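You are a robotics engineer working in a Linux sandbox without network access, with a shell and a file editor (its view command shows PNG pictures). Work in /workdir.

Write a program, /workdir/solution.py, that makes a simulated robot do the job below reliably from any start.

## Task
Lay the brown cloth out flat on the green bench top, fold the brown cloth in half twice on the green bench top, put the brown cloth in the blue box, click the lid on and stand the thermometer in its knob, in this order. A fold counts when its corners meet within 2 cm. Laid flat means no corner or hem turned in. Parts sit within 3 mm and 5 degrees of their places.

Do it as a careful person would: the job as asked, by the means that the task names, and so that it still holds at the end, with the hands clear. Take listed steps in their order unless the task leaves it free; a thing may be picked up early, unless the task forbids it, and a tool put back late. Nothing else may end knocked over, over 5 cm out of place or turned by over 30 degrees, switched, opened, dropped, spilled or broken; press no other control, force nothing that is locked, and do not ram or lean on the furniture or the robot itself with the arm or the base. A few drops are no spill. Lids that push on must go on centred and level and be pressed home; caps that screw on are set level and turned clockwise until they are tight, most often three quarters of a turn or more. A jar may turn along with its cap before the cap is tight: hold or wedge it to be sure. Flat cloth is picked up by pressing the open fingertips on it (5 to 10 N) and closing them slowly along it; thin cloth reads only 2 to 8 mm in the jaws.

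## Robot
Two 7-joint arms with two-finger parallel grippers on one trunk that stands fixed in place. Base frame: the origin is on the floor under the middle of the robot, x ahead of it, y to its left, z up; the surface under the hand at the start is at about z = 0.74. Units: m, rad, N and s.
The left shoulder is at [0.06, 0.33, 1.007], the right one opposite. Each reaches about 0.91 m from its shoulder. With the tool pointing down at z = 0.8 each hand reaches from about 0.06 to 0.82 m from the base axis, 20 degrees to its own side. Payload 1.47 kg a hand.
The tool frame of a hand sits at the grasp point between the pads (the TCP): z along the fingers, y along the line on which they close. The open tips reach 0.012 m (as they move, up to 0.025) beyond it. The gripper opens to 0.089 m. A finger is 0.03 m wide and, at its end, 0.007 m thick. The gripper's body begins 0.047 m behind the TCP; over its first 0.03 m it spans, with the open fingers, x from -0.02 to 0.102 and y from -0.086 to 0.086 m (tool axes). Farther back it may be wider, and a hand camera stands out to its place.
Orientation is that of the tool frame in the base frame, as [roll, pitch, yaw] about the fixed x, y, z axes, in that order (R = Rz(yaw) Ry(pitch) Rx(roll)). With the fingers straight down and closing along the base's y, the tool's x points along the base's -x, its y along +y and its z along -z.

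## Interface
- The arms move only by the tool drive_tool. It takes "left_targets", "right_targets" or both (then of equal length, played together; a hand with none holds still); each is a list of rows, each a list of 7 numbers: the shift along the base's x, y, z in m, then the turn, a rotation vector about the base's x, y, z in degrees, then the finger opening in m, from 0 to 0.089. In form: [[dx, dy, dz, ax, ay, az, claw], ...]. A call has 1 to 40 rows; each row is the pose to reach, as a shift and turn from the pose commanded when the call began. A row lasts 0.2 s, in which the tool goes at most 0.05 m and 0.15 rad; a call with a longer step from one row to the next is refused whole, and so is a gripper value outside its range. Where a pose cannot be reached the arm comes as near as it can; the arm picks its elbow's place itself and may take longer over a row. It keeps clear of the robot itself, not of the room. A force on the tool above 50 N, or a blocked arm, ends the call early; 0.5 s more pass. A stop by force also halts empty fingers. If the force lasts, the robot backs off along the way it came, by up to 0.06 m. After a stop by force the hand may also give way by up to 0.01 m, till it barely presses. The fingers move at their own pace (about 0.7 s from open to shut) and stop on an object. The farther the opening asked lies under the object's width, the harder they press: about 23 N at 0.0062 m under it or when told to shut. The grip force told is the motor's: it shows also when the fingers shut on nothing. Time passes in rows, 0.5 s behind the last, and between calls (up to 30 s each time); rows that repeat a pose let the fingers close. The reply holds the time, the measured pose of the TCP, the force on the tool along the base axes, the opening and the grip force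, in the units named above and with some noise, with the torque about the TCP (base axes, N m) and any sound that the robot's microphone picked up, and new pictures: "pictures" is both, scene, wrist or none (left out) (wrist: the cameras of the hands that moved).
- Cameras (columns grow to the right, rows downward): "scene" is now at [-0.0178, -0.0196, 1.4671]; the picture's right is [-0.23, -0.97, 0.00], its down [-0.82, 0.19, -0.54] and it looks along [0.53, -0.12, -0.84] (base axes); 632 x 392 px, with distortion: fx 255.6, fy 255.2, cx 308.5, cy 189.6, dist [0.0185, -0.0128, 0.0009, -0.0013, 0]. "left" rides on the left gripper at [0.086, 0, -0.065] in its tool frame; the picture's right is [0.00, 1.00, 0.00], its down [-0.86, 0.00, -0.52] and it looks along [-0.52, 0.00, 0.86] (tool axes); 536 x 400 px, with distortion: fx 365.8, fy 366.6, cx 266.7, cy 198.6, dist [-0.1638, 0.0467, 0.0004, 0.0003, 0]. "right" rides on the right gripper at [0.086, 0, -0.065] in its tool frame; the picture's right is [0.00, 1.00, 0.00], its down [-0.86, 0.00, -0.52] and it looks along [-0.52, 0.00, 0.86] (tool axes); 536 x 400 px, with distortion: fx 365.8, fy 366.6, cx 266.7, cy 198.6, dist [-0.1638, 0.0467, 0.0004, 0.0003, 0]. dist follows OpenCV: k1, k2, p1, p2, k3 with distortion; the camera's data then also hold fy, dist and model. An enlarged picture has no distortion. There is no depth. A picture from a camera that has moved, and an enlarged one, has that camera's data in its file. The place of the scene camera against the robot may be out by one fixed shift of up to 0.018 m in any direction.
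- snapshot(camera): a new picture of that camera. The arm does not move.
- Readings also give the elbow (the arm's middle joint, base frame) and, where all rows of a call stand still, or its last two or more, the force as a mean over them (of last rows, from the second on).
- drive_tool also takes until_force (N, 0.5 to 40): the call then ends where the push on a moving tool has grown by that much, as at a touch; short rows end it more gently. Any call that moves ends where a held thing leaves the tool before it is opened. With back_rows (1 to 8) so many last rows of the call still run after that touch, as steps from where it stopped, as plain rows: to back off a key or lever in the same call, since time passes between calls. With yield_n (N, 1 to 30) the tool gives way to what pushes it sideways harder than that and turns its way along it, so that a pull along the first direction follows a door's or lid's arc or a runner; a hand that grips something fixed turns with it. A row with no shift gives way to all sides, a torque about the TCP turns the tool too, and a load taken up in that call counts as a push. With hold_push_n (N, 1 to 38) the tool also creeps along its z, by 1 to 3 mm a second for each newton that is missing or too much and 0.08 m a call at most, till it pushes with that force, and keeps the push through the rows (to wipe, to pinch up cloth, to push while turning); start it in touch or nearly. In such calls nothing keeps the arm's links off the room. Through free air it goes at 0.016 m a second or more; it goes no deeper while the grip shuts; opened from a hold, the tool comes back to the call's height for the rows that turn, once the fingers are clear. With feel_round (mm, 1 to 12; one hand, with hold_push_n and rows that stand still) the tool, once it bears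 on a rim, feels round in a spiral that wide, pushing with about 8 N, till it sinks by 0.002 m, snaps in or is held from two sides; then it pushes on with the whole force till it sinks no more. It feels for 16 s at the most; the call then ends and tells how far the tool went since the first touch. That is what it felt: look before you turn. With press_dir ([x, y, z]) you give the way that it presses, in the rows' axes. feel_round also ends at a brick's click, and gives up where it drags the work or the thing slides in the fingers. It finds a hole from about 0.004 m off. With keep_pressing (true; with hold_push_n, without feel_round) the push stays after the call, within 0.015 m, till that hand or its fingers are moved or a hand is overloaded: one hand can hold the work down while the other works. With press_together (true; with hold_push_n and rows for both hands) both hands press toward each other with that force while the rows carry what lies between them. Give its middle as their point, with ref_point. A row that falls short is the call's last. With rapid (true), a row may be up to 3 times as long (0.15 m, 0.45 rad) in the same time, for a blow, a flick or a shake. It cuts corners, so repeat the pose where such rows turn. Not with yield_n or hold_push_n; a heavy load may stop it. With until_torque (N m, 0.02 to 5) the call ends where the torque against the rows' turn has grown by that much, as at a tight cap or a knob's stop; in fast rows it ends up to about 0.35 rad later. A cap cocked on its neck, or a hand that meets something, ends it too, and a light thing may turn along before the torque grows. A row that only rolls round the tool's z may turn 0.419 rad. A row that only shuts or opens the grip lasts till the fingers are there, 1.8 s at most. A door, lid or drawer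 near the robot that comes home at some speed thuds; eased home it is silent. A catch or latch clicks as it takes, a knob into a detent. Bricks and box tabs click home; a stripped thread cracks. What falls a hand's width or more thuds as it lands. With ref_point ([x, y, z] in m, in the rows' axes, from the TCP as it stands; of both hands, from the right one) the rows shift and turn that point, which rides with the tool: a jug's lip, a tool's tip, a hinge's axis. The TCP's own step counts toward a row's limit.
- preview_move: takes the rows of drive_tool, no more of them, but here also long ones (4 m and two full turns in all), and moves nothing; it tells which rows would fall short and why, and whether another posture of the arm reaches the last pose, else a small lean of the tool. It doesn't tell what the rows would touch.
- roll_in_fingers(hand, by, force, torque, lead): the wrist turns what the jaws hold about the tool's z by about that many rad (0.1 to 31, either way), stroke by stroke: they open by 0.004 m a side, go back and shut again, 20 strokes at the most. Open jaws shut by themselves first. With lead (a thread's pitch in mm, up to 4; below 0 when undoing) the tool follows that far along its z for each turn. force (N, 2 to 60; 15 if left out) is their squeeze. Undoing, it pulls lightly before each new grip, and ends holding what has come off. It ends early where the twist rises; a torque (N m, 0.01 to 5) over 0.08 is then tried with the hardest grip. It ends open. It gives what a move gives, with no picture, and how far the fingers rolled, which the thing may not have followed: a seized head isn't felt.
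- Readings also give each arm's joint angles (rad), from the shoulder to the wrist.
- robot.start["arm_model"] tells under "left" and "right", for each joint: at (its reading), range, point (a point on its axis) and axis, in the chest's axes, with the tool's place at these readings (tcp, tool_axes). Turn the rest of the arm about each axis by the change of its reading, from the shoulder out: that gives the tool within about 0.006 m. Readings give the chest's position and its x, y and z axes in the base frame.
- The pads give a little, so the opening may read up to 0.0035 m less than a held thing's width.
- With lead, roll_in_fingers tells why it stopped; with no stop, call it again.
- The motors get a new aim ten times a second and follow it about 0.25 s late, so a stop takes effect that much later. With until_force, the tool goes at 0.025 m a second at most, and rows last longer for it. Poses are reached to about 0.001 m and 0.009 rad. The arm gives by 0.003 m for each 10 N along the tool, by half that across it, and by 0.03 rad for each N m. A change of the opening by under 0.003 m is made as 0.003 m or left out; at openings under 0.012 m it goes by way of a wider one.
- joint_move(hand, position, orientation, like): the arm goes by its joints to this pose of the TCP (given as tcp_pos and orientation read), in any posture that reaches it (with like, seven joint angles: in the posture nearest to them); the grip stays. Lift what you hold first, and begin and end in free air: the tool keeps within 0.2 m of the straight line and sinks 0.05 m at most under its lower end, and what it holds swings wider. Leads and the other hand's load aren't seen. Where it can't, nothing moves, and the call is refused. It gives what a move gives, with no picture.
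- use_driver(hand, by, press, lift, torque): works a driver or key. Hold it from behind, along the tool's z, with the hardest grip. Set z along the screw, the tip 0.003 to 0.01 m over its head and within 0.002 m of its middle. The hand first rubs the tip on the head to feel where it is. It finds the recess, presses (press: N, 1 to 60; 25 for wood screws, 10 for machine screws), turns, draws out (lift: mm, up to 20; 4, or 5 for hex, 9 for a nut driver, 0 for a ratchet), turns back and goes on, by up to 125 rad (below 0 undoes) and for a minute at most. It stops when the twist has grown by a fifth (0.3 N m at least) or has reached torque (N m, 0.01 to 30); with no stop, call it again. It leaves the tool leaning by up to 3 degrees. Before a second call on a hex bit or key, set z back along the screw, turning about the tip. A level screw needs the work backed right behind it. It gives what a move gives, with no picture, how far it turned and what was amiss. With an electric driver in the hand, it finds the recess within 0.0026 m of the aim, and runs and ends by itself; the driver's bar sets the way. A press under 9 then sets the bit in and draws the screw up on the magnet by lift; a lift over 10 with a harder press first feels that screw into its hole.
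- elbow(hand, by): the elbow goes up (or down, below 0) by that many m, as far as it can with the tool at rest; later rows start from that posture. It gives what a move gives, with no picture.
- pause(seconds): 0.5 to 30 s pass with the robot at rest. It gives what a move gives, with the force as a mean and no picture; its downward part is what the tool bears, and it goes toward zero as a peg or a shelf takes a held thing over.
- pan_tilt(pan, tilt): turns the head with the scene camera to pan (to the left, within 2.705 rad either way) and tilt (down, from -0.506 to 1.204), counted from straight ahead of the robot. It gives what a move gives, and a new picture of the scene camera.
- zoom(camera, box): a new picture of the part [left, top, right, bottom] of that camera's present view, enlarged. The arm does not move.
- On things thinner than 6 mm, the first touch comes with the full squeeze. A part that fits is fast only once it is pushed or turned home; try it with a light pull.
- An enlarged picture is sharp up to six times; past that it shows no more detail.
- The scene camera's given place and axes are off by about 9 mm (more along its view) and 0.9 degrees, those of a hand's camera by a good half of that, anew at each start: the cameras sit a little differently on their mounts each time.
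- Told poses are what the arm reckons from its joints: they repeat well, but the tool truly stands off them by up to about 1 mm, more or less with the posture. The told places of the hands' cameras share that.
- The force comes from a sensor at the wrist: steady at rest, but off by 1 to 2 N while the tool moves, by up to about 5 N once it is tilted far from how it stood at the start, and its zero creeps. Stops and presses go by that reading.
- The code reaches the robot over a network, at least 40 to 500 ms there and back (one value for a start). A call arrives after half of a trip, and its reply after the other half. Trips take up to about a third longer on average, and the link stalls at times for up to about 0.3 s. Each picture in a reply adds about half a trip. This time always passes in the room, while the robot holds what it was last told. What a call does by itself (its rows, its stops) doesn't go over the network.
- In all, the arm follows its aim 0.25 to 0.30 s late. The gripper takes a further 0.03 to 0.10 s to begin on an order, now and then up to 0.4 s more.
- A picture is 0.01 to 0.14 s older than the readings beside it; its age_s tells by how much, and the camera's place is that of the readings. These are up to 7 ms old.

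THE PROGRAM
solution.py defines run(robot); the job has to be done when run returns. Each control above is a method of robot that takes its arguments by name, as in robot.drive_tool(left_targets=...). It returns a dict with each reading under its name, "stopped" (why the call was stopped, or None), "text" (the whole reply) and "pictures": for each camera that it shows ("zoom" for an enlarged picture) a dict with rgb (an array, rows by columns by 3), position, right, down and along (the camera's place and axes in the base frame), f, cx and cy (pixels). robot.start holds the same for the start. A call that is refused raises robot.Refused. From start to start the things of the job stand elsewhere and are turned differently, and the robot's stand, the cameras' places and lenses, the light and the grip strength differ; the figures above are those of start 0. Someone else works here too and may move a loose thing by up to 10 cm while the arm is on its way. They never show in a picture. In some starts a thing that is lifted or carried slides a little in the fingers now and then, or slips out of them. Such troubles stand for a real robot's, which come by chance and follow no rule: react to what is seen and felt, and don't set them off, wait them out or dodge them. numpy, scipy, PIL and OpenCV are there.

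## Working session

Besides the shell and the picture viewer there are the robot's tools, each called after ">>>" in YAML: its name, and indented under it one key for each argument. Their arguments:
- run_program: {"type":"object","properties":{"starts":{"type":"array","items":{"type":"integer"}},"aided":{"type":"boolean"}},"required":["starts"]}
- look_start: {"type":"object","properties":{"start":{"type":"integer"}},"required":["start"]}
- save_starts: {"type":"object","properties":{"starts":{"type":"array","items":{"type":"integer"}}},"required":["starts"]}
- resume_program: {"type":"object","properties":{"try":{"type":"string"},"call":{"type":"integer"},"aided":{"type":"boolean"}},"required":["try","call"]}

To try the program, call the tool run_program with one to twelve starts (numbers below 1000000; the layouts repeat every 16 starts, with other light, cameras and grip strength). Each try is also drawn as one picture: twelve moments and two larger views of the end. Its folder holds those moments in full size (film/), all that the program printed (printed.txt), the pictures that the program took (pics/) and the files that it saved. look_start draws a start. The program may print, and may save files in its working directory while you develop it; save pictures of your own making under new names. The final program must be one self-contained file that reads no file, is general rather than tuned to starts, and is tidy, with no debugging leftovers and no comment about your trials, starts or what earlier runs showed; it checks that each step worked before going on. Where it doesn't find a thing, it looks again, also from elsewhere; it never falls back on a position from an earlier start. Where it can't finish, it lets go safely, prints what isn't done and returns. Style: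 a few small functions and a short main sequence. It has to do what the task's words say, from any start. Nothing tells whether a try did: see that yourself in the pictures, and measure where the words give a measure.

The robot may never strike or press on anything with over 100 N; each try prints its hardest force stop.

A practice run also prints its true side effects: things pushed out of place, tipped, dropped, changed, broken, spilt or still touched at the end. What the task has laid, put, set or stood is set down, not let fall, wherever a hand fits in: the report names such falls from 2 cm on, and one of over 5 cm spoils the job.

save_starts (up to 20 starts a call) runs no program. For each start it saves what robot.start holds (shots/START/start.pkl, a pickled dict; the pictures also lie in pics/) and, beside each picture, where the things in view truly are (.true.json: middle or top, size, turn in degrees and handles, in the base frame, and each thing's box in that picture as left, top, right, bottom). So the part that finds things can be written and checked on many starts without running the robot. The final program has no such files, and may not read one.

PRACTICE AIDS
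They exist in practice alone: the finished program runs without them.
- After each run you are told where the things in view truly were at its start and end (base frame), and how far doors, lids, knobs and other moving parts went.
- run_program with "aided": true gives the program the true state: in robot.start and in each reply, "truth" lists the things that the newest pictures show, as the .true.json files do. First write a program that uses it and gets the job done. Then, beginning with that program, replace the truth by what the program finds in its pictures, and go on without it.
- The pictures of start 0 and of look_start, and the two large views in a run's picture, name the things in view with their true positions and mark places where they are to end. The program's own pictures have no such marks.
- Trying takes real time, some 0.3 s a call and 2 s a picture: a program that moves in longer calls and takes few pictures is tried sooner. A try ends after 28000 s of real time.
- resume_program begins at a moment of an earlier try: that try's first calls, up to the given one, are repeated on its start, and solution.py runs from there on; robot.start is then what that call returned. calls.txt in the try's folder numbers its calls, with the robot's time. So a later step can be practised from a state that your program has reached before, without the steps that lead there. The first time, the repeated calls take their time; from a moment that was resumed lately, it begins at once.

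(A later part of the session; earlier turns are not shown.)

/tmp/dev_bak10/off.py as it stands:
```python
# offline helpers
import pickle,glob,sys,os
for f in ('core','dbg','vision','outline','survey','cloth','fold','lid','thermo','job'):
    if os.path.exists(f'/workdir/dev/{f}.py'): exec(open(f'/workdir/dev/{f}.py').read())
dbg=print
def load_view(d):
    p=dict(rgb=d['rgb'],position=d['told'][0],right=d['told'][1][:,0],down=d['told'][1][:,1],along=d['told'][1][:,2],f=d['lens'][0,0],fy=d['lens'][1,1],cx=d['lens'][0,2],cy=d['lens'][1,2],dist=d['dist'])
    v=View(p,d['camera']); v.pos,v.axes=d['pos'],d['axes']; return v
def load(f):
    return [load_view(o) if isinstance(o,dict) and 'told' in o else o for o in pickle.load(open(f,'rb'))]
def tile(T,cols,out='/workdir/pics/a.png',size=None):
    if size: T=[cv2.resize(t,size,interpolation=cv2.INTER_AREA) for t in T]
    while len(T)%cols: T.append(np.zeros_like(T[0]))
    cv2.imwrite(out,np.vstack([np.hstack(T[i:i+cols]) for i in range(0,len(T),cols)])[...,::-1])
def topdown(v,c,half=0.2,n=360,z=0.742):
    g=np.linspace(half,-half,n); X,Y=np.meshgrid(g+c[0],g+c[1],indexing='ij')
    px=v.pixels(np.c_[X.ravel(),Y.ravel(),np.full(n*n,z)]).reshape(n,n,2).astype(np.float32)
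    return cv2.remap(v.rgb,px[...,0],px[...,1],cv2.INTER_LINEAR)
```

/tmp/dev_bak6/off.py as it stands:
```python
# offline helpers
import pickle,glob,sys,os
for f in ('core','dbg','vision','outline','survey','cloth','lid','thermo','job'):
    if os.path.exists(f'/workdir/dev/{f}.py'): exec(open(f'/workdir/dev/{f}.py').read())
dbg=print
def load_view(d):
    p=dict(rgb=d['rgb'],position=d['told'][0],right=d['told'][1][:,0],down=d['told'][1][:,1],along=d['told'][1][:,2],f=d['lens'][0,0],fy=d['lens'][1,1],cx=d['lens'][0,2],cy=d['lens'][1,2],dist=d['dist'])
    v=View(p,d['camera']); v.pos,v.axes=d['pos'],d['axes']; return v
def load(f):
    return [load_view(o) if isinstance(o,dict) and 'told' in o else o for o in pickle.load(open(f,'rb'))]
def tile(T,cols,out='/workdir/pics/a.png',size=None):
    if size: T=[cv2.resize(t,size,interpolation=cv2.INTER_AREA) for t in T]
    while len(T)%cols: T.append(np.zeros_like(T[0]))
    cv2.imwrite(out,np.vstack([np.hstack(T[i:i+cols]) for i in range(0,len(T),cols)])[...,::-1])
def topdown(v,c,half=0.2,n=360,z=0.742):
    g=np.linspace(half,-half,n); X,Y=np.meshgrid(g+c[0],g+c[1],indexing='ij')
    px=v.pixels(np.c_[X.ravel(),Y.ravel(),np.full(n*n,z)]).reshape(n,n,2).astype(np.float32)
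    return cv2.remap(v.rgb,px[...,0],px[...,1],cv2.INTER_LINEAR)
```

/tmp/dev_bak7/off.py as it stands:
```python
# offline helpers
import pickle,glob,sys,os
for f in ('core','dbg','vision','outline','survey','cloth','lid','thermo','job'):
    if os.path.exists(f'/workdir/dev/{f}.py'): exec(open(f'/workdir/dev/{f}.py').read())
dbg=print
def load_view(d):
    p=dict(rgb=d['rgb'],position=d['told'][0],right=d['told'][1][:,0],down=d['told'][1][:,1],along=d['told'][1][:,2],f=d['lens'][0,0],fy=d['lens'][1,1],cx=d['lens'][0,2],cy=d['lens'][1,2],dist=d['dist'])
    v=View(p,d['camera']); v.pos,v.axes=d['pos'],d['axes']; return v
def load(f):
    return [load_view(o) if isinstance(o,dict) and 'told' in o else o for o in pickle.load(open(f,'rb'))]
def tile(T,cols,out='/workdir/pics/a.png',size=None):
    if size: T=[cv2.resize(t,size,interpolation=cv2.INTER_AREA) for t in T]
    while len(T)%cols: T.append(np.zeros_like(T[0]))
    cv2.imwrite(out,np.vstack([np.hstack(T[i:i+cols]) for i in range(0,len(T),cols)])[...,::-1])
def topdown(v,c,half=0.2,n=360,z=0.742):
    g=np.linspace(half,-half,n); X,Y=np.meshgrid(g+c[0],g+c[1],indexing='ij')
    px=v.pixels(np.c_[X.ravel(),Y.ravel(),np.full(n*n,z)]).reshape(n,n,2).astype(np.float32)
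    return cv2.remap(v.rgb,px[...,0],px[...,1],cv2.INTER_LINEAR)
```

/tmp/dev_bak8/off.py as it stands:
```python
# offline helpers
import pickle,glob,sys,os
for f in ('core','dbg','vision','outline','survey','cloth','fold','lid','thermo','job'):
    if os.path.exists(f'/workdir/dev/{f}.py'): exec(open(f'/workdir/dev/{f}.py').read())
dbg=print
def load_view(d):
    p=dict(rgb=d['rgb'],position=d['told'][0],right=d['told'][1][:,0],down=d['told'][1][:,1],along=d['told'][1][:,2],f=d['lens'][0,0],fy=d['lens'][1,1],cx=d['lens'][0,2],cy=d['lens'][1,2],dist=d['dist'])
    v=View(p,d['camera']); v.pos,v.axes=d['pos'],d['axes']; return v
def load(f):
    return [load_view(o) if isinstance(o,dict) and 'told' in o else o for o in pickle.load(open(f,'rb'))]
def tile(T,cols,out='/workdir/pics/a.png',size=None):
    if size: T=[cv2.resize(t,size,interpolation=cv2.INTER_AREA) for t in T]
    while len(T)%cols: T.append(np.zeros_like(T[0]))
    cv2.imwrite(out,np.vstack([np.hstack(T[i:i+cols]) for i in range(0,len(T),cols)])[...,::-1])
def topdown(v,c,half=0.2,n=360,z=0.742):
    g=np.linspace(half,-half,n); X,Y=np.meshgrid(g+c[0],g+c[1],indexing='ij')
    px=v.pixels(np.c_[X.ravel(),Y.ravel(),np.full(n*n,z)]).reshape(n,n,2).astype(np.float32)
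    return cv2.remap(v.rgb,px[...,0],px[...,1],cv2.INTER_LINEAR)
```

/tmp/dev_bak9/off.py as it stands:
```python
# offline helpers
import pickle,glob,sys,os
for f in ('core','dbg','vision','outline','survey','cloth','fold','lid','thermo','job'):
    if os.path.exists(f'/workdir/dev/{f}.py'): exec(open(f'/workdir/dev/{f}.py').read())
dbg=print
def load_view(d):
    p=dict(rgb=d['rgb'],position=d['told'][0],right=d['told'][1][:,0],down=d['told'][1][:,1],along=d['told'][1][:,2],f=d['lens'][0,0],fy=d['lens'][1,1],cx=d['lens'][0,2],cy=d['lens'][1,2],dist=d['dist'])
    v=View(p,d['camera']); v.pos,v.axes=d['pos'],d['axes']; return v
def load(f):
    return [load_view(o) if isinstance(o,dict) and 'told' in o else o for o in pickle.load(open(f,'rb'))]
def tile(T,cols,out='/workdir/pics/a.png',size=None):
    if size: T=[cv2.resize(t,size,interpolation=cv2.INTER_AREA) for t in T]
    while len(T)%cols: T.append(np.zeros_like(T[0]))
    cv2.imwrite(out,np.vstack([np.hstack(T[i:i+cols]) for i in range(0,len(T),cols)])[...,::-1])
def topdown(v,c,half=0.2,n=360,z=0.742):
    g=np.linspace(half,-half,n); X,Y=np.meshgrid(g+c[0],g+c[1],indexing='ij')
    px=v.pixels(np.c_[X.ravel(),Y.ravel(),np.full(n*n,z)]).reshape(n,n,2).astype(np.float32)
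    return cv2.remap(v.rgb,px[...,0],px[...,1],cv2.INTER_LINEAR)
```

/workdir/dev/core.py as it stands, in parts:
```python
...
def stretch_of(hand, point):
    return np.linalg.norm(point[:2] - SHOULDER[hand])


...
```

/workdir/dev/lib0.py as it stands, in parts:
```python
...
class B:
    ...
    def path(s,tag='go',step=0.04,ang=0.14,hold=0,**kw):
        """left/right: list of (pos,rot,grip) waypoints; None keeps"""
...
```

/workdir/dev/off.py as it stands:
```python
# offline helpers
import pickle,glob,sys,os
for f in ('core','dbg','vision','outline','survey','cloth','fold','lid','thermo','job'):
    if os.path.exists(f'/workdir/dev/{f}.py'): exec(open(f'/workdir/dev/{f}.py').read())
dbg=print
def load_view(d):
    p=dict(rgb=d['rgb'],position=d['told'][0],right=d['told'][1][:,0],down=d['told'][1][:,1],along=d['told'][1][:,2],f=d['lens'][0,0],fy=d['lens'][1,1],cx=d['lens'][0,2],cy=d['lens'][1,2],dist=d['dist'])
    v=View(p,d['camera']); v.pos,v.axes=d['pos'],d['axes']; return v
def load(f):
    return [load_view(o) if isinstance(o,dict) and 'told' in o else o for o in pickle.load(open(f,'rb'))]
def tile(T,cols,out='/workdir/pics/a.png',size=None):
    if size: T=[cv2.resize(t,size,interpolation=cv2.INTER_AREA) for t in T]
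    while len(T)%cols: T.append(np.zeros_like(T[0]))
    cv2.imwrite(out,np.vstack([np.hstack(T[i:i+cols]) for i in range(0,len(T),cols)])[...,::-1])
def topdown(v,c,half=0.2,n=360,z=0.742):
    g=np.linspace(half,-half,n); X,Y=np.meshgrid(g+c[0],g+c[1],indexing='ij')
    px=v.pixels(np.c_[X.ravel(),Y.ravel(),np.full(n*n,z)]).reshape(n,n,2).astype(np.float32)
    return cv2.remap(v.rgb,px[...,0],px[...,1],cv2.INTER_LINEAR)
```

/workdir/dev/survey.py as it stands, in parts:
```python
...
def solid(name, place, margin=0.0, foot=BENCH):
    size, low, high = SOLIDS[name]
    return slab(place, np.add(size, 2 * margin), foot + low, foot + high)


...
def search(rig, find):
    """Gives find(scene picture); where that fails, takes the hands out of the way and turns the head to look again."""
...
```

```bash
cd /workdir && cp -r dev /tmp/dev_bak11 && python3 folds.py 050 051 052 053 | cut -c1-190; cat /tmp/post2.py; cat /tmp/shear.py
```

```text
051_3   fold1 2.8/2.8 2.8/2.8>None  top-bottom (near,far): out   6   6 along  -5 -12  z   0   2   1   6  3D   8  14
051_3   fold2 2.8/3.1 2.8/2.8>None  x   6  -4  -4   2 | y   2   1  -3   0 | z   6   8   2   0  3D 13 2D 12 {slean=3.2, rock=4
051_3   box   3.7 3.7>None  x   4  10   9 -24 | y -44 -49 -46 139 | z   8   4   0  53  3D 197 2D 191 {grip=end
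051_4   fold1 5.2/2.3 2.3/2.3>None  top-bottom (near,far): out  -1   3 along   8   1  z   2  18   0   7  3D  18   8
051_5   fold1 2.9/2.9 2.9/2.9>None  top-bottom (near,far): out  -2   6 along   2  -9  z   2  22   2   8  3D  20  12
051_5   fold2 3.1/3.9 2.3/2.3>None  x   4  -1  -3   0 | y   8  -2  -4  -2 | z  12   7   5   0  3D 16 2D 14 {slean=3.2, rock=4
051_5   box   4.4 3.9>None  x -20 -34 -37  92 | y -50 -49 -44 144 | z  12   0   2  29  3D 232 2D 230 {grip=corner, bite4=0.045
051_6   fold1 6.4/5.1 1.9/2.6>None  top-bottom (near,far): out   2  -5 along   1   0  z   0   4   0   0  3D   5   5
051_6   fold2 3.2/4.8 3.2/4.8>None  x  -2   3   0  -1 | y  -2   2  -2   1 | z  11  14   4   0  3D 15 2D 6 {
051_6   box   3.5 3.5>None  x   4   1   0  -5 | y  -6  -2   3   5 | z   5  12   1   0  3D 15 2D 14 {grip=end
051_9   fold1 5.3/3.2 2.3/2.7>None  top-bottom (near,far): out  -1   8 along   2   1  z   0  13   0   2  3D  13   8
051_9   fold2 10.1/2.7 9.7/2.7>None  x   4  -7   2   2 | y   6  -5  -4   2 | z  11   9   5   0  3D 16 2D 16 {slean=3.2, rock=4
051_11  fold1 2.5/3.1 2.5/2.8>None  top-bottom (near,far): out   5   4 along  -4  -7  z   0   1   0  13  3D   6  16
051_11  fold2 2.0/4.8 2.0/2.0>None  x   9  -3  -6  -1 | y   2  -1  -2   2 | z  10   3   1   0  3D 18 2D 16 {slean=3.2, rock=4
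051_11  box   3.9 3.9>None  x   3  -8  -9  13 | y  -4  -2  -3  10 | z  13   2   0   0  3D 26 2D 26 {grip=corner, bite4=0.045
052_4   fold1 2.3/2.3 2.3/2.3>None  top-bottom (near,far): out   4   4 along  -3  -5  z   0   5   1   4  3D   7   7
052_4   fold2 2.0/2.9 2.0/2.3>None  x   4  -2  -4   1 | y   2  -0  -2   1 | z   7   4   2   0  3D 10 2D 9 {cbrush=True
052_4   box   4.0 3.2>None  x  18  24  24 -66 | y -56 -56 -44 156 | z   8   0   0   2  3D 230 2D 230 {aside=0.045
052_5   fold1 3.9/2.9 2.3/2.9>None  top-bottom (near,far): out   5   5 along  -3  -3  z   0   4   2   6  3D   7   7
052_5   fold2 2.1/2.9 2.1/2.9>None  x  -1  -1  -2   3 | y   2  -2  -1   1 | z  10   5   2   0  3D 11 2D 5 {cbrush=False
052_5   miss  3.6 3.6 FAILED>None  x   1  -1  -2   2 | y  -1  -2   0   2 | z  15   9   6   0  3D 15 2D 5 {aside=0.03
052_5   box   4.4 4.4>None  x  -4   2   0   1 | y  -5  -3  -4  11 | z  10   4   0   0  3D 20 2D 17 {aside=0.03
052_6   fold1 2.6/2.6 2.6/2.6>None  top-bottom (near,far): out   5   4 along   3   4  z   4   5   0   6  3D   5   8
052_7   fold1 3.5/3.5 2.6/2.9>None  top-bottom (near,far): out -12   3 along   4  -5  z   1  22   7   7  3D  24   5
052_7   fold2 1.9/3.8 1.9/3.5>None  x 134 133 -131 -137 | y   0  -6   8  -3 | z  39  40  21   0  3D 274 2D 271 {cbrush=False
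052_7   miss  3.5 3.5 FAILED>None  x 134 133 -131 -137 | y   0  -6   8  -3 | z  39  40  21   0  3D 274 2D 271 {aside=0.045
052_7   miss  4.5 4.5 FAILED>None  x 134 133 -131 -137 | y   0  -6   8  -3 | z  39  40  21   0  3D 274 2D 271 {aside=0.045
052_7   miss  3.8 3.8>None  x 134 133 -131 -137 | y   0  -6   8  -3 | z  39  40  21   0  3D 274 2D 271 {aside=0.045
052_9   fold1 3.2/2.3 2.7/2.3>None  top-bottom (near,far): out  11   6 along  -8  -6  z  10  16   1   3  3D  15   9
052_9   fold2 2.1/2.1 2.1/2.1>None  x  11   1 -11  -1 | y  -2  -2  -2   6 | z   7   6   5   0  3D 22 2D 22 {cbrush=False
052_9   miss  3.2 3.2 FAILED>None  x   8   2 -10  -2 | y  -6  -2   4   6 | z  10   5   7   0  3D 21 2D 21 {aside=0.03
052_9   miss  4.0 3.6 FAILED>None  x   7   2  -7  -3 | y  -6  -1   4   3 | z   8   5  11   0  3D 17 2D 17 {aside=0.03
052_9   miss  4.0 3.6 FAILED>None  x  10  -1  -8  -2 | y  -4  -1   4   1 | z  14  10  10   0  3D 20 2D 20 {aside=0.03
052_9   miss  5.3 4.8 FAILED>None  x   8  -2  -2  -4 | y  -7  -3  11  -1 | z  14  11  13   0  3D 21 2D 21 {aside=0.03
052_11  fold1 2.5/4.8 2.5/2.5>None  top-bottom (near,far): out   6   7 along   1   2  z   0   2   0   5  3D   6   9
052_11  fold2 3.1/2.5 2.0/2.5>None  x   9  -1  -4  -3 | y   0   0  -2   2 | z   9   7   2   0  3D 15 2D 13 {cbrush=False
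053_0   fold1 2.7/3.0 2.7/2.7>None  top-bottom (near,far): out   3   2 along   9   7  z   2   8   0   3  3D  11   8
053_0   fold2 2.3/4.6 2.3/2.3 FAILED>None  x 162 158 -156 -164 | y   5  -3  -3   1 | z   0  11   8   2  3D 326 2D 326 {grip=far
053_2   fold1 2.4/2.4 2.4/2.4>None  top-bottom (near,far): out   7   9 along  -9  -7  z   0   3   0   0  3D  12  12
053_2   fold2 FAILED>None  x 167 158 -168 -158 | y   6  -2  -4   1 | z   0   0   3   0  3D 335 2D 335 {grip=far
053_2   fold2 FAILED>None  x 167 158 -168 -158 | y   6  -2  -4   1 | z   0   0   3   0  3D 335 2D 335 {grip=far
053_2   fold2 FAILED>None  x 167 158 -168 -158 | y   6  -2  -4   1 | z   0   0   3   0  3D 335 2D 335 {grip=far
053_2   fold2 FAILED>None  x 167 158 -168 -158 | y   6  -2  -4   1 | z   0   0   3   0  3D 335 2D 335 {grip=far
053_2   fold2 FAILED>None  x 167 158 -168 -158 | y   6  -2  -4   1 | z   0   0   3   0  3D 335 2D 335 {grip=far
053_2   fold2 FAILED>None  x 167 158 -168 -158 | y   6  -2  -4   1 | z   0   0   3   0  3D 335 2D 335 {grip=far
053_2   fold2 FAILED>None  x 167 158 -168 -158 | y   6  -2  -4   1 | z   0   0   3   0  3D 335 2D 335 {grip=far
053_2   fold2 FAILED>None  x 167 158 -168 -158 | y   6  -2  -4   1 | z   0   0   3   0  3D 335 2D 335 {grip=far
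053_2   fold2 FAILED>None  x 167 158 -168 -158 | y   6  -2  -4   1 | z   0   0   3   0  3D 335 2D 335 {grip=far
053_2   fold2 FAILED>None  x 167 158 -168 -158 | y   6  -2  -4   1 | z   0   0   3   0  3D 335 2D 335 {grip=far
053_3   fold1 1.9/5.3 1.9/2.5>None  top-bottom (near,far): out   5   9 along  -6  -9  z   2   6   0   3  3D   9  13
053_3   fold2 3.7/3.1 3.7/2.8>None  x   5   2  -6  -0 | y   4  -0  -4   0 | z   6   4   4   0  3D 13 2D 13 {grip=left
053_3   miss  7.1 4.0>None  x   2  -0  -4   2 | y   3  -1  -0  -1 | z   6   5   4   0  3D 7 2D 6 {test=True
053_4   fold1 5.6/2.3 2.3/2.3>None  top-bottom (near,far): out   9   5 along  -4  -1  z   0   1   0   2  3D   9   6
053_4   fold2 2.0/4.8 2.0/1.6 FAILED>None  x 163 158 -163 -158 | y   2  -2  -4   4 | z   0   4   2   0  3D 326 2D 326 {grip=far
053_4   fold2 3.2/4.0 2.9/1.6 FAILED>None  x 167 155 -163 -159 | y   7   1  -7  -0 | z   0   8   1   0  3D 330 2D 330 {grip=far
053_4   fold2 2.9/2.3 2.9/2.3>None  x  -1  -6   1   6 | y   5   6 -10  -2 | z   8   4   3   0  3D 17 2D 17 {grip=far
053_4   miss  4.4 4.0>None  x  -4  -6   4   5 | y   3   5  -4  -5 | z  12   0   9   0  3D 17 2D 15 {test=True
053_6   fold1 2.6/2.6 2.6/2.6>None  top-bottom (near,far): out   8  11 along  -3   1  z   0   0   0   6  3D   8  13
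053_6   fold2 2.6/5.8 2.6/2.6>None  x   8  -1  -5  -1 | y   8  -2  -6  -0 | z  16   3   1   0  3D 25 2D 20 {grip=far
053_6   miss  6.1 3.5>None  x   5  -1  -2  -1 | y   7  -2  -4  -1 | z  20   7   5   0  3D 22 2D 13 {test=True
053_12  fold1 2.3/4.7 2.3/2.3>None  top-bottom (near,far): out   7  -1 along   3   7  z   0   7   0   7  3D  10  10
053_12  fold2 FAILED>None  x 157 164 -160 -162 | y   0   0  -4   3 | z   0   7   7   0  3D 326 2D 326 {grip=far
053_12  fold2 FAILED>None  x 157 164 -160 -162 | y   0   0  -4   3 | z   0   7   7   0  3D 326 2D 326 {grip=far
053_12  fold2 FAILED>None  x 157 164 -160 -162 | y   0   0  -4   3 | z   0   7   7   0  3D 326 2D 326 {grip=far
053_12  fold2 FAILED>None  x 157 164 -160 -162 | y   0   0  -4   3 | z   0   7   7   0  3D 326 2D 326 {grip=far
053_12  fold2 FAILED>None  x 157 164 -160 -162 | y   0   0  -4   3 | z   0   7   7   0  3D 326 2D 326 {grip=far
053_12  fold2 FAILED>None  x 157 164 -160 -162 | y   0   0  -4   3 | z   0   7   7   0  3D 326 2D 326 {grip=far
053_14  fold1 6.0/3.6 2.4/2.4>None  top-bottom (near,far): out   4   3 along  10   1  z   0   5   0  11  3D  12  11
053_14  fold2 2.4/8.3 2.4/2.4 FAILED>None  x 161 149 -150 -159 | y   8  -4  -4   2 | z   0  11   5   0  3D 320 2D 320 {grip=far
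053_14  fold2 4.8/3.6 2.7/3.2>None  x  11   1  -3 -10 | y   0  -9   1   7 | z  17   5   1   0  3D 28 2D 22 {grip=far
053_15  fold1 4.0/2.4 2.4/2.4>None  top-bottom (near,far): out   6   1 along   3   3  z   0   5   0  10  3D   8  11
053_15  fold2 6.4/2.0 6.4/2.0>None  x  74 -26 -22 -26 | y  72 -20 -29 -23 | z   4   5   1   0  3D 140 2D 140 {grip=left
exec(open('/workdir/dev/off.py').read())
import ast
dbg=lambda *a:None
def states(runs,stage):
  for r in runs:
    for d in sorted(glob.glob(f'/workdir/runs/{r}_*'),key=lambda d:int(d.split('start')[1])):
        L=open(d+'/log.txt').read().split('SEEN')[1:]; F=sorted(glob.glob(d+'/*_cloth.pkl'))
        for k in range(1,min(len(L),len(F))):
            st=re.search(r'STAGE (\S+)',L[k-1])
            if st and int(st[1])==stage and 'FAILED' not in L[k-1]:
                v,line,tr=load(F[k])
                yield d.split('/')[-1].replace('start','')+'#%d'%(k+1),v,line,tr
def seams(view,line):
    scale = view.lens[0, 0] / np.linalg.norm(view.pos - at(line.mean(0), BENCH)) / 1000
    shade = np.log(view.rgb[..., 0].astype(np.float32) + 4)
    fine=cv2.GaussianBlur(shade,(0,0),0.6*scale)-cv2.GaussianBlur(shade,(0,0),1.6*scale)
    return abs(fine)*grown(view.mask("brown"), -int(4*scale))
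if __name__=='__main__':
  T=[]
  for name,v,line,tr in states(sys.argv[2:],int(sys.argv[1])):
    c=shape_of(v,line)
    if folds_shown(c,0.004)!=int(sys.argv[1])+1: continue
    k=np.array(tr['own_corners']); D=np.linalg.norm(k[:,None]-k,axis=2).max()
    mid=(line.max(0)+line.min(0))/2; n=240; half=0.1*(2-int(sys.argv[1]))
    im=topdown(v,mid,half,n); im=np.clip((im.astype(float)-25)*1.4,0,255).astype(np.uint8)
    s=seams(v,line); rgb=v.rgb; v.rgb=np.clip(s/0.06*255,0,255).astype(np.uint8)[...,None].repeat(3,2); e=topdown(v,mid,half,n); v.rgb=rgb
    e[e[...,0]>0.025/0.06*255]=(255,60,60)
    cv2.putText(im,'%s %d'%(name,D*1000),(3,12),0,0.45,(255,255,0),1); T+=[im,e]
  tile(T,8)
import sys,re,glob,ast,numpy as np
for r in sys.argv[1:]:
  for d in sorted(glob.glob(f'/workdir/runs/{r}_*'),key=lambda d:int(d.split('start')[1])):
    L=list(open(d+'/log.txt')); k=None; st=None; pre=None
    for i,l in enumerate(L):
        if 'TRUE cloth  [' in l:
            k=np.array(ast.literal_eval(re.search(r'\[\[.*\]\]',l).group(0)))*1000
            if st==0 and len(k)==4 and len(pre)==4 and H is not None:
                D=np.linalg.norm(k[:,None]-k,axis=2); j=1 if D[0,1]<D[0,3] else 3
                pairs=sorted([[0,j],[2,4-j]],key=lambda p:k[p,0].mean())
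                # far half of the flat cloth trails (top)
                turn=T
                pairs=[sorted(p,key=lambda i:pre[i,0]*(1 if turn<0 else -1)) for p in pairs]
                bar=(H[:2]-H[2:]); bar/=np.linalg.norm(bar); e=np.array([bar[1],-bar[0]]); mid=(H[:2]+H[2:])/2
                sgn=1 if turn<0 else -1
                pa=[sgn*(pre[p[1],:2]-pre[p[0],:2])@bar for p in pairs]
                po=[abs((pre[p[1],:2]-mid)@e)-abs((pre[p[0],:2]-mid)@e) for p in pairs]
                print(d[-11:].replace('start',''),'turn',int(turn),'pred along',np.round(pa),'got',np.round([k[p[1],0]-k[p[0],0] for p in pairs]),'pred out',np.round(po),'got',np.round([k[p[0],1]-k[p[1],1] for p in pairs]),'z',[int(k[p[1],2]-k[p[0],2]) for p in pairs])
            st=None
        if l.startswith('STAGE'): st=int(l.split()[1]); pre=k; H=None
        if st==0 and 'press<pinch' in l and H is None:
            m=re.findall(r'[lr] \[([-\d.]+), ([-\d.]+), [-\d.]+\] y(\S+)',l); H=np.array([float(x) for a in m for x in a[:2]])*1000; y0=float(m[1][2])
        if st==0 and 'through<lay' in l: T=float(re.findall(r'r \[.*?\] y(\S+)',l)[0])-y0
```

```bash
cd /workdir && nproc && python3 - <<'E'
import glob,re,ast,numpy as np
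rows=[]
for d in sorted(glob.glob('runs/05[0-3]_*')):
    L=list(open(d+'/log.txt'))
    for i,l in enumerate(L[:-1]):
        if 'TRUE cloth  [' in l and 'SEEN' in L[i+1]:
            m=re.search(r'(\[\[.*\]\]) (\S+) (\S+) d (.*)',l); k=np.array(ast.literal_eval(m[1]))
            s=re.search(r'blunt (\S+) dent (\S+) bulge (\S+) area (\S+)',L[i+1])
            if float(s[4])>0.93: rows.append((float(s[4]),d[5:],m[2],m[3],np.round((k[:,2]-0.741)*1000).astype(int).tolist(),m[4],s[1],s[2],s[3]))
for r in sorted(rows): print(*r)
E
```

```text
2
0.933 052_start0 0.89 0.76 [0, 0, 13, 6] [242, 315, 316, 321, 447, 394] 0.0028 0.0072 0.0124
0.934 052_start1 0.37 0.791 [0, 3, 0, 1] [74, 231, 219, 129, 203, 203] 0.0053 0.0050 0.0239
0.936 052_start1 0.37 0.791 [0, 3, 0, 1] [74, 231, 219, 129, 203, 203] 0.0066 0.0054 0.0234
0.936 053_start3 0.89 0.76 [0, 3, 0, 0] [321, 323, 262, 278, 410, 424] 0.0050 0.0164 0.0028
0.937 052_start1 0.37 0.791 [0, 3, 0, 1] [74, 231, 219, 129, 203, 203] 0.0065 0.0049 0.0252
0.937 052_start1 0.37 0.791 [0, 3, 0, 1] [74, 231, 219, 129, 203, 203] 0.0190 0.0141 0.0112
0.939 052_start6 0.91 0.756 [4, 4, 0, 0] [319, 321, 318, 246, 453, 394] 0.0051 0.0045 0.0071
0.939 052_start6 0.91 0.758 [5, 3, 2, 0] [323, 321, 321, 245, 455, 397] 0.0084 0.0069 0.0097
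0.94 052_start6 0.9 0.758 [5, 3, 0, 0] [323, 320, 318, 246, 454, 396] 0.0089 0.0079 0.0078
0.94 053_start1 0.9 0.754 [4, 0, 1, 13] [273, 321, 265, 321, 422, 416] 0.0106 0.0085 0.0125
0.95 052_start5 0.9 0.759 [1, 1, 6, 1] [322, 301, 318, 317, 451, 437] 0.0074 0.0078 0.0246
0.951 053_start13 0.89 0.758 [0, 5, 3, 0] [251, 302, 324, 324, 446, 399] 0.0098 0.0074 0.0154
0.952 053_start6 0.92 0.754 [3, 0, 3, 0] [316, 318, 269, 283, 449, 385] 0.0156 0.0108 0.0135
0.954 052_start5 0.91 0.756 [1, 1, 6, 1] [321, 291, 321, 320, 448, 437] 0.0057 0.0070 0.0268
0.955 050_start5 0.88 0.766 [5, 0, 10, 13] [322, 225, 287, 310, 360, 440] 0.0225 0.0213 0.0094
0.957 052_start5 0.91 0.76 [1, 1, 5, 2] [322, 296, 321, 319, 451, 438] 0.0054 0.0051 0.0261
0.961 052_start5 0.93 0.755 [1, 1, 5, 2] [322, 295, 320, 318, 450, 437] 0.0079 0.0057 0.0228
0.967 053_start13 0.92 0.756 [6, 10, 3, 0] [313, 314, 310, 249, 442, 393] 0.0174 0.0162 0.0050
0.968 051_start8 0.93 0.755 [13, 2, 1, 0] [319, 309, 316, 306, 441, 444] 0.0146 0.0101 0.0209
0.97 053_start13 0.91 0.758 [6, 0, 7, 0] [291, 293, 323, 320, 441, 424] 0.0059 0.0048 0.0121
0.971 050_start3 0.93 0.762 [7, 0, 0, 0] [317, 272, 320, 321, 447, 422] 0.0115 0.0097 0.0040
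0.972 053_start5 0.94 0.755 [0, 2, 4, 10] [310, 319, 319, 314, 451, 440] 0.0108 0.0123 0.0125
0.973 053_start13 0.92 0.755 [6, 8, 0, 0] [317, 316, 312, 250, 445, 398] 0.0128 0.0090 0.0048
0.977 053_start12 0.93 0.758 [7, 8, 8, 2] [304, 275, 324, 322, 444, 420] 0.0135 0.0099 0.0074
0.978 052_start0 0.94 0.756 [1, 0, 15, 0] [318, 317, 257, 314, 442, 408] 0.0097 0.0070 0.0030
0.981 052_start2 0.92 0.76 [0, 1, 12, 3] [317, 322, 319, 294, 437, 447] 0.0147 0.0127 0.0177
0.983 052_start0 0.94 0.756 [1, 0, 15, 0] [321, 315, 259, 307, 446, 401] 0.0105 0.0075 0.0031
0.983 053_start5 0.94 0.758 [0, 2, 6, 17] [316, 319, 318, 304, 449, 440] 0.0136 0.0115 0.0126
0.991 051_start9 0.95 0.754 [0, 6, 0, 3] [322, 324, 303, 321, 453, 444] 0.0092 0.0090 0.0195
0.992 052_start6 0.96 0.762 [3, 1, 0, 21] [316, 317, 313, 310, 452, 436] 0.0259 0.0175 0.0087
0.993 053_start3 0.95 0.751 [3, 0, 0, 1] [319, 321, 319, 316, 456, 445] 0.0067 0.0062 0.0097
0.996 051_start2 0.94 0.753 [7, 10, 3, 0] [305, 320, 280, 265, 449, 371] 0.0313 0.0226 0.0089
0.998 053_start0 0.96 0.756 [4, 15, 0, 8] [314, 313, 321, 315, 456, 437] 0.0100 0.0079 0.0090
1.001 053_start7 0.96 0.758 [0, 6, 17, 5] [320, 311, 303, 317, 437, 448] 0.0216 0.0185 0.0083
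1.002 053_start7 0.96 0.756 [0, 6, 15, 5] [320, 314, 302, 317, 439, 447] 0.0196 0.0151 0.0084
1.002 053_start7 0.97 0.755 [0, 9, 14, 6] [320, 313, 312, 315, 445, 446] 0.0183 0.0125 0.0072
1.002 053_start7 0.97 0.755 [0, 9, 14, 6] [320, 313, 312, 315, 445, 446] 0.0196 0.0133 0.0071
1.005 052_start6 0.97 0.761 [5, 0, 0, 20] [310, 319, 315, 311, 456, 431] 0.0192 0.0135 0.0050
1.005 053_start7 0.96 0.758 [0, 6, 17, 5] [320, 311, 303, 317, 437, 448] 0.0210 0.0180 0.0086
1.005 053_start7 0.96 0.758 [0, 6, 17, 5] [320, 311, 303, 317, 437, 448] 0.0211 0.0182 0.0084
1.005 053_start7 0.97 0.757 [2, 2, 16, 4] [317, 310, 299, 319, 432, 448] 0.0246 0.0202 0.0046
1.006 053_start12 0.96 0.751 [3, 0, 5, 4] [313, 307, 322, 321, 454, 438] 0.0130 0.0105 0.0061
1.006 053_start14 0.96 0.751 [8, 2, 0, 0] [312, 322, 321, 320, 458, 443] 0.0055 0.0049 0.0102
1.006 053_start15 0.96 0.753 [1, 0, 6, 0] [313, 313, 322, 326, 453, 448] 0.0079 0.0070 0.0081
1.007 051_start2 0.97 0.75 [9, 6, 3, 0] [314, 319, 320, 316, 455, 443] 0.0068 0.0066 0.0072
1.007 053_start12 0.96 0.754 [3, 13, 5, 4] [316, 308, 322, 321, 454, 441] 0.0101 0.0088 0.0063
1.007 053_start13 0.95 0.76 [0, 11, 0, 3] [304, 300, 323, 318, 452, 427] 0.0260 0.0225 0.0058
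1.007 053_start7 0.97 0.756 [0, 6, 15, 6] [323, 316, 306, 315, 444, 447] 0.0157 0.0115 0.0086
1.009 053_start12 0.96 0.749 [3, 2, 5, 4] [318, 312, 322, 321, 454, 446] 0.0056 0.0085 0.0059
1.009 053_start7 0.97 0.754 [1, 8, 13, 1] [322, 315, 315, 316, 447, 449] 0.0109 0.0081 0.0078
1.009 053_start7 0.97 0.755 [0, 9, 14, 6] [320, 313, 312, 315, 445, 446] 0.0149 0.0101 0.0081
1.009 053_start7 0.97 0.758 [2, 2, 17, 4] [317, 310, 300, 319, 433, 448] 0.0241 0.0186 0.0044
1.01 053_start13 0.96 0.753 [0, 11, 0, 3] [310, 305, 323, 318, 452, 435] 0.0141 0.0124 0.0055
1.01 053_start7 0.97 0.754 [1, 8, 13, 1] [322, 315, 315, 316, 447, 449] 0.0126 0.0089 0.0093
1.011 052_start6 0.98 0.757 [5, 0, 1, 16] [321, 321, 315, 314, 455, 444] 0.0169 0.0115 0.0065
1.011 053_start7 0.96 0.758 [0, 6, 17, 5] [320, 311, 303, 317, 437, 448] 0.0147 0.0105 0.0083
1.012 052_start7 0.31 0.809 [0, 0, 0, 1] [85, 222, 184, 107, 192, 191] 0.0165 0.0132 0.0096
1.012 052_start8 0.96 0.762 [5, 2, 16, 6] [316, 312, 303, 319, 444, 439] 0.0178 0.0128 0.0139
1.012 053_start15 0.97 0.749 [1, 1, 8, 6] [319, 318, 323, 321, 457, 448] 0.0046 0.0075 0.0081
1.012 053_start6 0.97 0.748 [5, 0, 4, 0] [323, 318, 315, 319, 450, 452] 0.0079 0.0064 0.0018
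1.013 053_start13 0.97 0.761 [4, 11, 0, 4] [305, 305, 318, 319, 453, 428] 0.0258 0.0185 0.0059
1.013 053_start2 0.99 0.752 [4, 1, 11, 4] [314, 324, 316, 322, 452, 449] 0.0147 0.0128 0.0074
1.013 053_start4 0.97 0.75 [3, 0, 0, 9] [323, 319, 311, 317, 452, 446] 0.0070 0.0060 0.0085
1.014 052_start11 0.97 0.75 [4, 0, 2, 0] [320, 325, 318, 316, 449, 455] 0.0063 0.0059 0.0102
1.014 053_start7 0.97 0.76 [2, 2, 19, 4] [319, 315, 306, 322, 443, 449] 0.0165 0.0140 0.0047
1.015 051_start3 0.97 0.755 [0, 9, 0, 9] [319, 310, 321, 319, 457, 439] 0.0063 0.0054 0.0075
1.015 052_start5 0.97 0.75 [1, 2, 9, 1] [321, 322, 317, 315, 450, 452] 0.0077 0.0071 0.0059
1.016 052_start6 0.98 0.749 [3, 0, 1, 6] [323, 314, 320, 322, 456, 447] 0.0070 0.0079 0.0036
1.016 052_start7 0.97 0.756 [1, 8, 15, 5] [321, 319, 316, 320, 452, 450] 0.0112 0.0076 0.0076
1.016 052_start7 0.97 0.756 [1, 8, 15, 5] [321, 319, 316, 320, 452, 450] 0.0115 0.0077 0.0124
1.016 053_start2 0.97 0.748 [4, 1, 6, 3] [314, 327, 323, 320, 458, 449] 0.0077 0.0066 0.0062
1.017 052_start0 0.98 0.756 [0, 1, 15, 4] [321, 321, 314, 319, 451, 450] 0.0135 0.0100 0.0074
1.017 052_start7 0.97 0.753 [0, 8, 12, 5] [317, 316, 318, 321, 451, 448] 0.0070 0.0058 0.0092
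1.018 051_start5 0.98 0.76 [5, 0, 19, 0] [323, 316, 303, 326, 450, 446] 0.0051 0.0043 0.0087
1.018 052_start5 0.97 0.753 [3, 1, 12, 6] [314, 319, 314, 322, 451, 447] 0.0144 0.0138 0.0050
1.019 053_start13 0.98 0.754 [4, 11, 0, 4] [313, 311, 318, 319, 453, 438] 0.0133 0.0094 0.0058
1.02 052_start8 0.98 0.76 [5, 4, 10, 5] [318, 316, 308, 321, 451, 441] 0.0170 0.0126 0.0124
1.021 051_start8 0.96 0.761 [15, 0, 4, 5] [266, 303, 318, 319, 444, 405] 0.0235 0.0165 0.0042
1.021 052_start0 0.98 0.755 [0, 0, 14, 4] [320, 321, 313, 322, 452, 449] 0.0118 0.0084 0.0056
1.024 051_start6 0.98 0.746 [0, 2, 0, 5] [322, 321, 323, 323, 459, 452] 0.0055 0.0050 0.0030
1.024 051_start8 0.98 0.753 [12, 4, 5, 4] [319, 318, 315, 313, 451, 444] 0.0115 0.0078 0.0040
1.024 052_start9 0.98 0.747 [4, 1, 0, 5] [318, 320, 323, 325, 461, 448] 0.0053 0.0048 0.0070
1.028 051_start11 0.98 0.75 [6, 9, 0, 3] [319, 318, 319, 321, 456, 446] 0.0062 0.0041 0.0024
1.028 051_start8 0.97 0.754 [13, 3, 5, 5] [319, 316, 318, 316, 451, 446] 0.0113 0.0083 0.0050
1.028 051_start9 0.98 0.754 [1, 13, 0, 2] [321, 318, 323, 316, 459, 444] 0.0060 0.0050 0.0075
1.031 051_start4 0.98 0.756 [4, 0, 5, 15] [322, 319, 314, 315, 456, 442] 0.0063 0.0043 0.0060
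1.032 052_start4 0.99 0.748 [0, 2, 7, 1] [324, 318, 322, 325, 458, 453] 0.0042 0.0044 0.0054
```

```bash
cd /workdir && grep -h "STAGE\|DONE" runs/053_start6/log.txt runs/051_start6/log.txt runs/037_start*/log.txt | head -70; ls runs/052_start5/pics | tail -12; ls runs/051_start6/pics | tail
```

```text
DONE survey real 34
DONE make_room real 63
STAGE -1 real 64
STAGE -1 real 244
STAGE -1 real 364
STAGE 0 real 507
STAGE 1 real 618
STAGE 2 real 735
DONE pack_cloth real 1363
DONE survey real 30
DONE make_room real 62
STAGE -1 real 64
STAGE 0 real 251
STAGE 1 real 377
STAGE 2 real 511
DONE pack_cloth real 672
DONE survey real 20
DONE make_room real 44
STAGE -1 real 46
STAGE -1 real 150
STAGE -1 real 217
STAGE -1 real 367
STAGE -1 real 487
STAGE -1 real 551
STAGE -1 real 731
STAGE -1 real 889
STAGE -1 real 1015
STAGE -1 real 1132
STAGE -1 real 1241
STAGE 0 real 1331
DONE survey real 25
DONE make_room real 75
STAGE -1 real 76
STAGE -1 real 182
STAGE 0 real 273
STAGE 1 real 354
STAGE 2 real 509
DONE pack_cloth real 611
DONE close_box real 683
DONE stand_in_knob real 800
DONE survey real 24
DONE make_room real 54
STAGE -1 real 56
STAGE -1 real 172
STAGE 0 real 263
STAGE 1 real 351
STAGE -1 real 479
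STAGE -1 real 795
STAGE -1 real 917
STAGE 0 real 1007
STAGE 1 real 1108
STAGE 2 real 1319
DONE pack_cloth real 1436
DONE close_box real 1526
DONE stand_in_knob real 1606
DONE survey real 24
DONE make_room real 77
STAGE -1 real 79
STAGE -1 real 250
STAGE -1 real 362
STAGE -1 real 466
STAGE 0 real 546
STAGE 1 real 643
STAGE 2 real 802
DONE pack_cloth real 892
DONE close_box real 942
DONE stand_in_knob real 1008
DONE survey real 25
DONE survey real 21
DONE make_room real 67
242_right.json
242_right.png
244_right.json
244_right.png
247_right.json
247_right.png
248_right.json
248_right.png
250_scene.json
250_scene.png
251_zoom.json
251_zoom.png
128_right.json
128_right.png
130_right.json
130_right.png
131_right.json
131_right.png
135_scene.json
135_scene.png
136_zoom.json
136_zoom.png
```

```bash
cd /workdir && grep -n -A8 "STAGE 1" runs/053_start2/log.txt | grep -v STATE | head -12 | cut -c1-420; grep -n -A8 "STAGE 1" runs/053_start12/log.txt | grep -v STATE | head -9 | cut -c1-420; python3 - <<'E'
import glob,re,numpy as np
exec(open('/workdir/dev/off.py').read())
seen=set()
for d in sorted(glob.glob('/workdir/runs/0[345]*_*'))[::-1]:
    s=int(d.split('start')[1])
    if s in seen or not os.path.exists(d+'/log.txt'): continue
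    st=[l[6:] for l in open(d+'/log.txt') if l.startswith('STATE')]
    if len(st)<2: continue
    w=SimpleNamespace(**{k:np.array(v) for k,v in eval(st[1])['world'].items()}); seen.add(s)
    if not hasattr(w,'middle'): continue
    b=solid('box',w.box); ex=max(0.48,w.bench[:,0].min()+0.185); ry=max(-0.064,b[:,1].max()+0.124)
    print(s,'edge %.3f'%w.bench[:,0].min(),'box',w.box.round(2),'ymax %.3f'%b[:,1].max(),'mid',w.middle.round(2),'far right',np.round([ex+0.162-0.01,ry],3),'%.3f'%stretch_of('right',np.array([ex+0.152,ry])),'lid',w.lid.round(2),'stand',w.stand.round(2))
E
```

```text
223:STAGE 1 real 717
225-[154] go<hover<scoop_up  t=297.1 | l [0.7046, 0.1157, 0.8067] y272 l[-3, 0] F[0.5, 0.5, -0.1] w0.0392 | r [0.7103, -0.013, 0.8446] y-267 l[1, 1] F[-0.4, 0.5, 0.2] w0.0388 right hand SHORT: row 27 (row 27: the arm is stretched; short by 0.038 m and 0.07 rad)
226-FAILED the right hand fell short of its aim
227-[155] park<pack_cloth<persist  t=303.1 | l [0.3504, 0.4401, 1.0991] y90 l[0, 0] F[0.1, -0.4, -0.5] w0.0872 q[0.5, -0.7, -0.6, 2.2, -0.4, 1.6, -1.5] | r [0.3495, -0.4405, 1.1] y-90 l[0, 0] F[0.0, 0.4, 0.1] w0.0888 q[0.9, -0.9, -0.7, 2.1, -0.6, 1.8, -1.3]
228-[156] reset_posture<park<pack_cloth joint_move t=305.1 | r [0.35, -0.4402, 1.0996] y-90 l[0, 0] F[-0.2, 0.6, 0.4] w0.0888 q[0.6, -0.7, -0.6, 2.2, -0.4, 1.6, -1.5]
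229-[157] look<see_cloth<pack_cloth snapshot t=305.1 taken
230-[158] zoom<see_cloth<pack_cloth zoom t=305.1 4.06 times
231-   TRUE cloth  [[0.382, -0.028, 0.744], [0.392, -0.023, 0.741], [0.717, -0.018, 0.741], [0.708, -0.026, 0.741]] 0.51 0.754 d [11, 325, 12, 326, 335, 316]
--
233:STAGE 1 real 731
235-[159] go<hover<scoop_up  t=312.3 | l [0.7051, 0.116, 0.8071] y272 l[-3, 0] F[0.1, 0.6, -0.2] w0.04 | r [0.7093, -0.0134, 0.8403] y-267 l[0, 1] F[-0.1, 0.4, 0.2] w0.0388 right hand SHORT: row 27 (row 27: the arm is stretched; short by 0.034 m and 0.07 rad)
236-FAILED the right hand fell short of its aim
289:STAGE 1 real 1061
291-[187] go<hover<scoop_up  t=430.5 | l [0.7026, 0.1162, 0.8074] y272 l[-3, 0] F[0.3, 0.1, -0.4] w0.0394 | r [0.7053, -0.0145, 0.8313] y-268 l[-1, 1] F[-0.2, -0.1, -0.6] w0.0386 right hand SHORT: row 27 (row 27: the arm is stretched; short by 0.024 m and 0.035 rad)
292-FAILED the right hand fell short of its aim
293-[188] park<pack_cloth<persist  t=436.7 | l [0.3499, 0.4399, 1.0993] y90 l[0, 0] F[0.2, -0.1, -0.4] w0.0889 q[0.6, -0.7, -0.6, 2.2, -0.4, 1.6, -1.5] | r [0.3498, -0.4401, 1.1001] y-90 l[0, 0] F[-0.3, 0.1, -1.1] w0.0889 q[0.4, -0.7, -0.5, 2.2, -0.3, 1.6, -1.6]
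294-[189] look<see_cloth<pack_cloth snapshot t=436.7 taken
295-[190] zoom<see_cloth<pack_cloth zoom t=436.7 4.37 times
296-   TRUE cloth  [[0.709, -0.025, 0.748], [0.702, -0.025, 0.741], [0.383, -0.022, 0.741], [0.385, -0.029, 0.748]] 0.51 0.752 d [9, 319, 10, 324, 326, 317]
297-   SEEN sides [0.3311 0.163  0.3303 0.164 ] blunt 0.0078 dent 0.0058 bulge 0.0059 area 0.525
298:STAGE 1 real 1073
7 edge 0.246 box [ 0.47 -0.28 -0.18] ymax -0.166 mid [0.46 0.08] far right [ 0.632 -0.042] 0.641 lid [ 0.65  0.44 90.43] stand [ 0.34  0.37 98.51]
6 edge 0.295 box [ 0.52 -0.27 -0.47] ymax -0.163 mid [0.49 0.09] far right [ 0.632 -0.039] 0.642 lid [  0.74   0.44 -17.09] stand [ 0.38  0.38 89.61]
5 edge 0.247 box [ 0.47 -0.33 90.06] ymax -0.215 mid [0.54 0.03] far right [ 0.632 -0.064] 0.631 lid [ 0.54  0.39 89.74] stand [ 0.31  0.22 85.48]
4 edge 0.245 box [ 0.47 -0.33  0.01] ymax -0.215 mid [0.46 0.03] far right [ 0.632 -0.064] 0.631 lid [ 0.53  0.43 25.86] stand [ 0.32  0.32 68.86]
3 edge 0.297 box [ 0.52 -0.28 -0.28] ymax -0.164 mid [0.49 0.08] far right [ 0.634 -0.04 ] 0.643 lid [ 0.71  0.44 -0.19] stand [ 0.38  0.37 89.95]
2 edge 0.347 box [ 0.57 -0.28 -0.02] ymax -0.166 mid [0.54 0.08] far right [ 0.684 -0.042] 0.688 lid [ 0.74  0.44 89.6 ] stand [ 0.43  0.38 90.01]
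15 edge 0.294 box [ 0.52 -0.38 -0.16] ymax -0.264 mid [ 0.49 -0.02] far right [ 0.632 -0.064] 0.631 lid [ 0.73  0.35 65.27] stand [ 0.38  0.28 87.43]
14 edge 0.247 box [ 0.47 -0.33 89.85] ymax -0.217 mid [0.46 0.03] far right [ 0.632 -0.064] 0.631 lid [ 0.6   0.4  89.67] stand [ 0.33  0.32 89.93]
13 edge 0.193 box [ 0.42 -0.32 90.04] ymax -0.214 mid [0.46 0.04] far right [ 0.632 -0.064] 0.631 lid [0.5  0.39 0.36] stand [ 0.28  0.32 90.28]
12 edge 0.347 box [ 0.57 -0.28 -0.23] ymax -0.164 mid [0.54 0.08] far right [ 0.684 -0.04 ] 0.688 lid [0.74 0.44 0.05] stand [ 0.43  0.37 90.05]
1 edge 0.295 box [ 0.52 -0.28 -0.06] ymax -0.166 mid [0.49 0.08] far right [ 0.632 -0.042] 0.640 lid [ 0.71  0.43 89.91] stand [ 0.38  0.37 86.51]
0 edge 0.247 box [ 0.47 -0.42 -0.15] ymax -0.313 mid [ 0.46 -0.06] far right [ 0.632 -0.064] 0.631 lid [ 0.6   0.29 90.05] stand [ 0.33  0.22 90.09]
9 edge 0.243 box [ 0.47 -0.28  0.09] ymax -0.167 mid [0.46 0.08] far right [ 0.632 -0.043] 0.640 lid [  0.68   0.45 -15.67] stand [ 0.37  0.41 86.71]
8 edge 0.195 box [ 0.42 -0.28 -0.13] ymax -0.164 mid [0.46 0.08] far right [ 0.632 -0.04 ] 0.641 lid [ 0.58  0.44 90.83] stand [ 0.28  0.37 90.11]
11 edge 0.342 box [ 0.57 -0.33 -0.17] ymax -0.214 mid [0.54 0.03] far right [ 0.679 -0.064] 0.674 lid [ 0.68  0.4  90.14] stand [ 0.43  0.32 90.27]
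10 edge 0.298 box [ 0.52 -0.28 -0.23] ymax -0.164 mid [0.49 0.08] far right [ 0.635 -0.04 ] 0.644 lid [  0.7    0.44 -10.1 ] stand [ 0.38  0.37 89.92]
```

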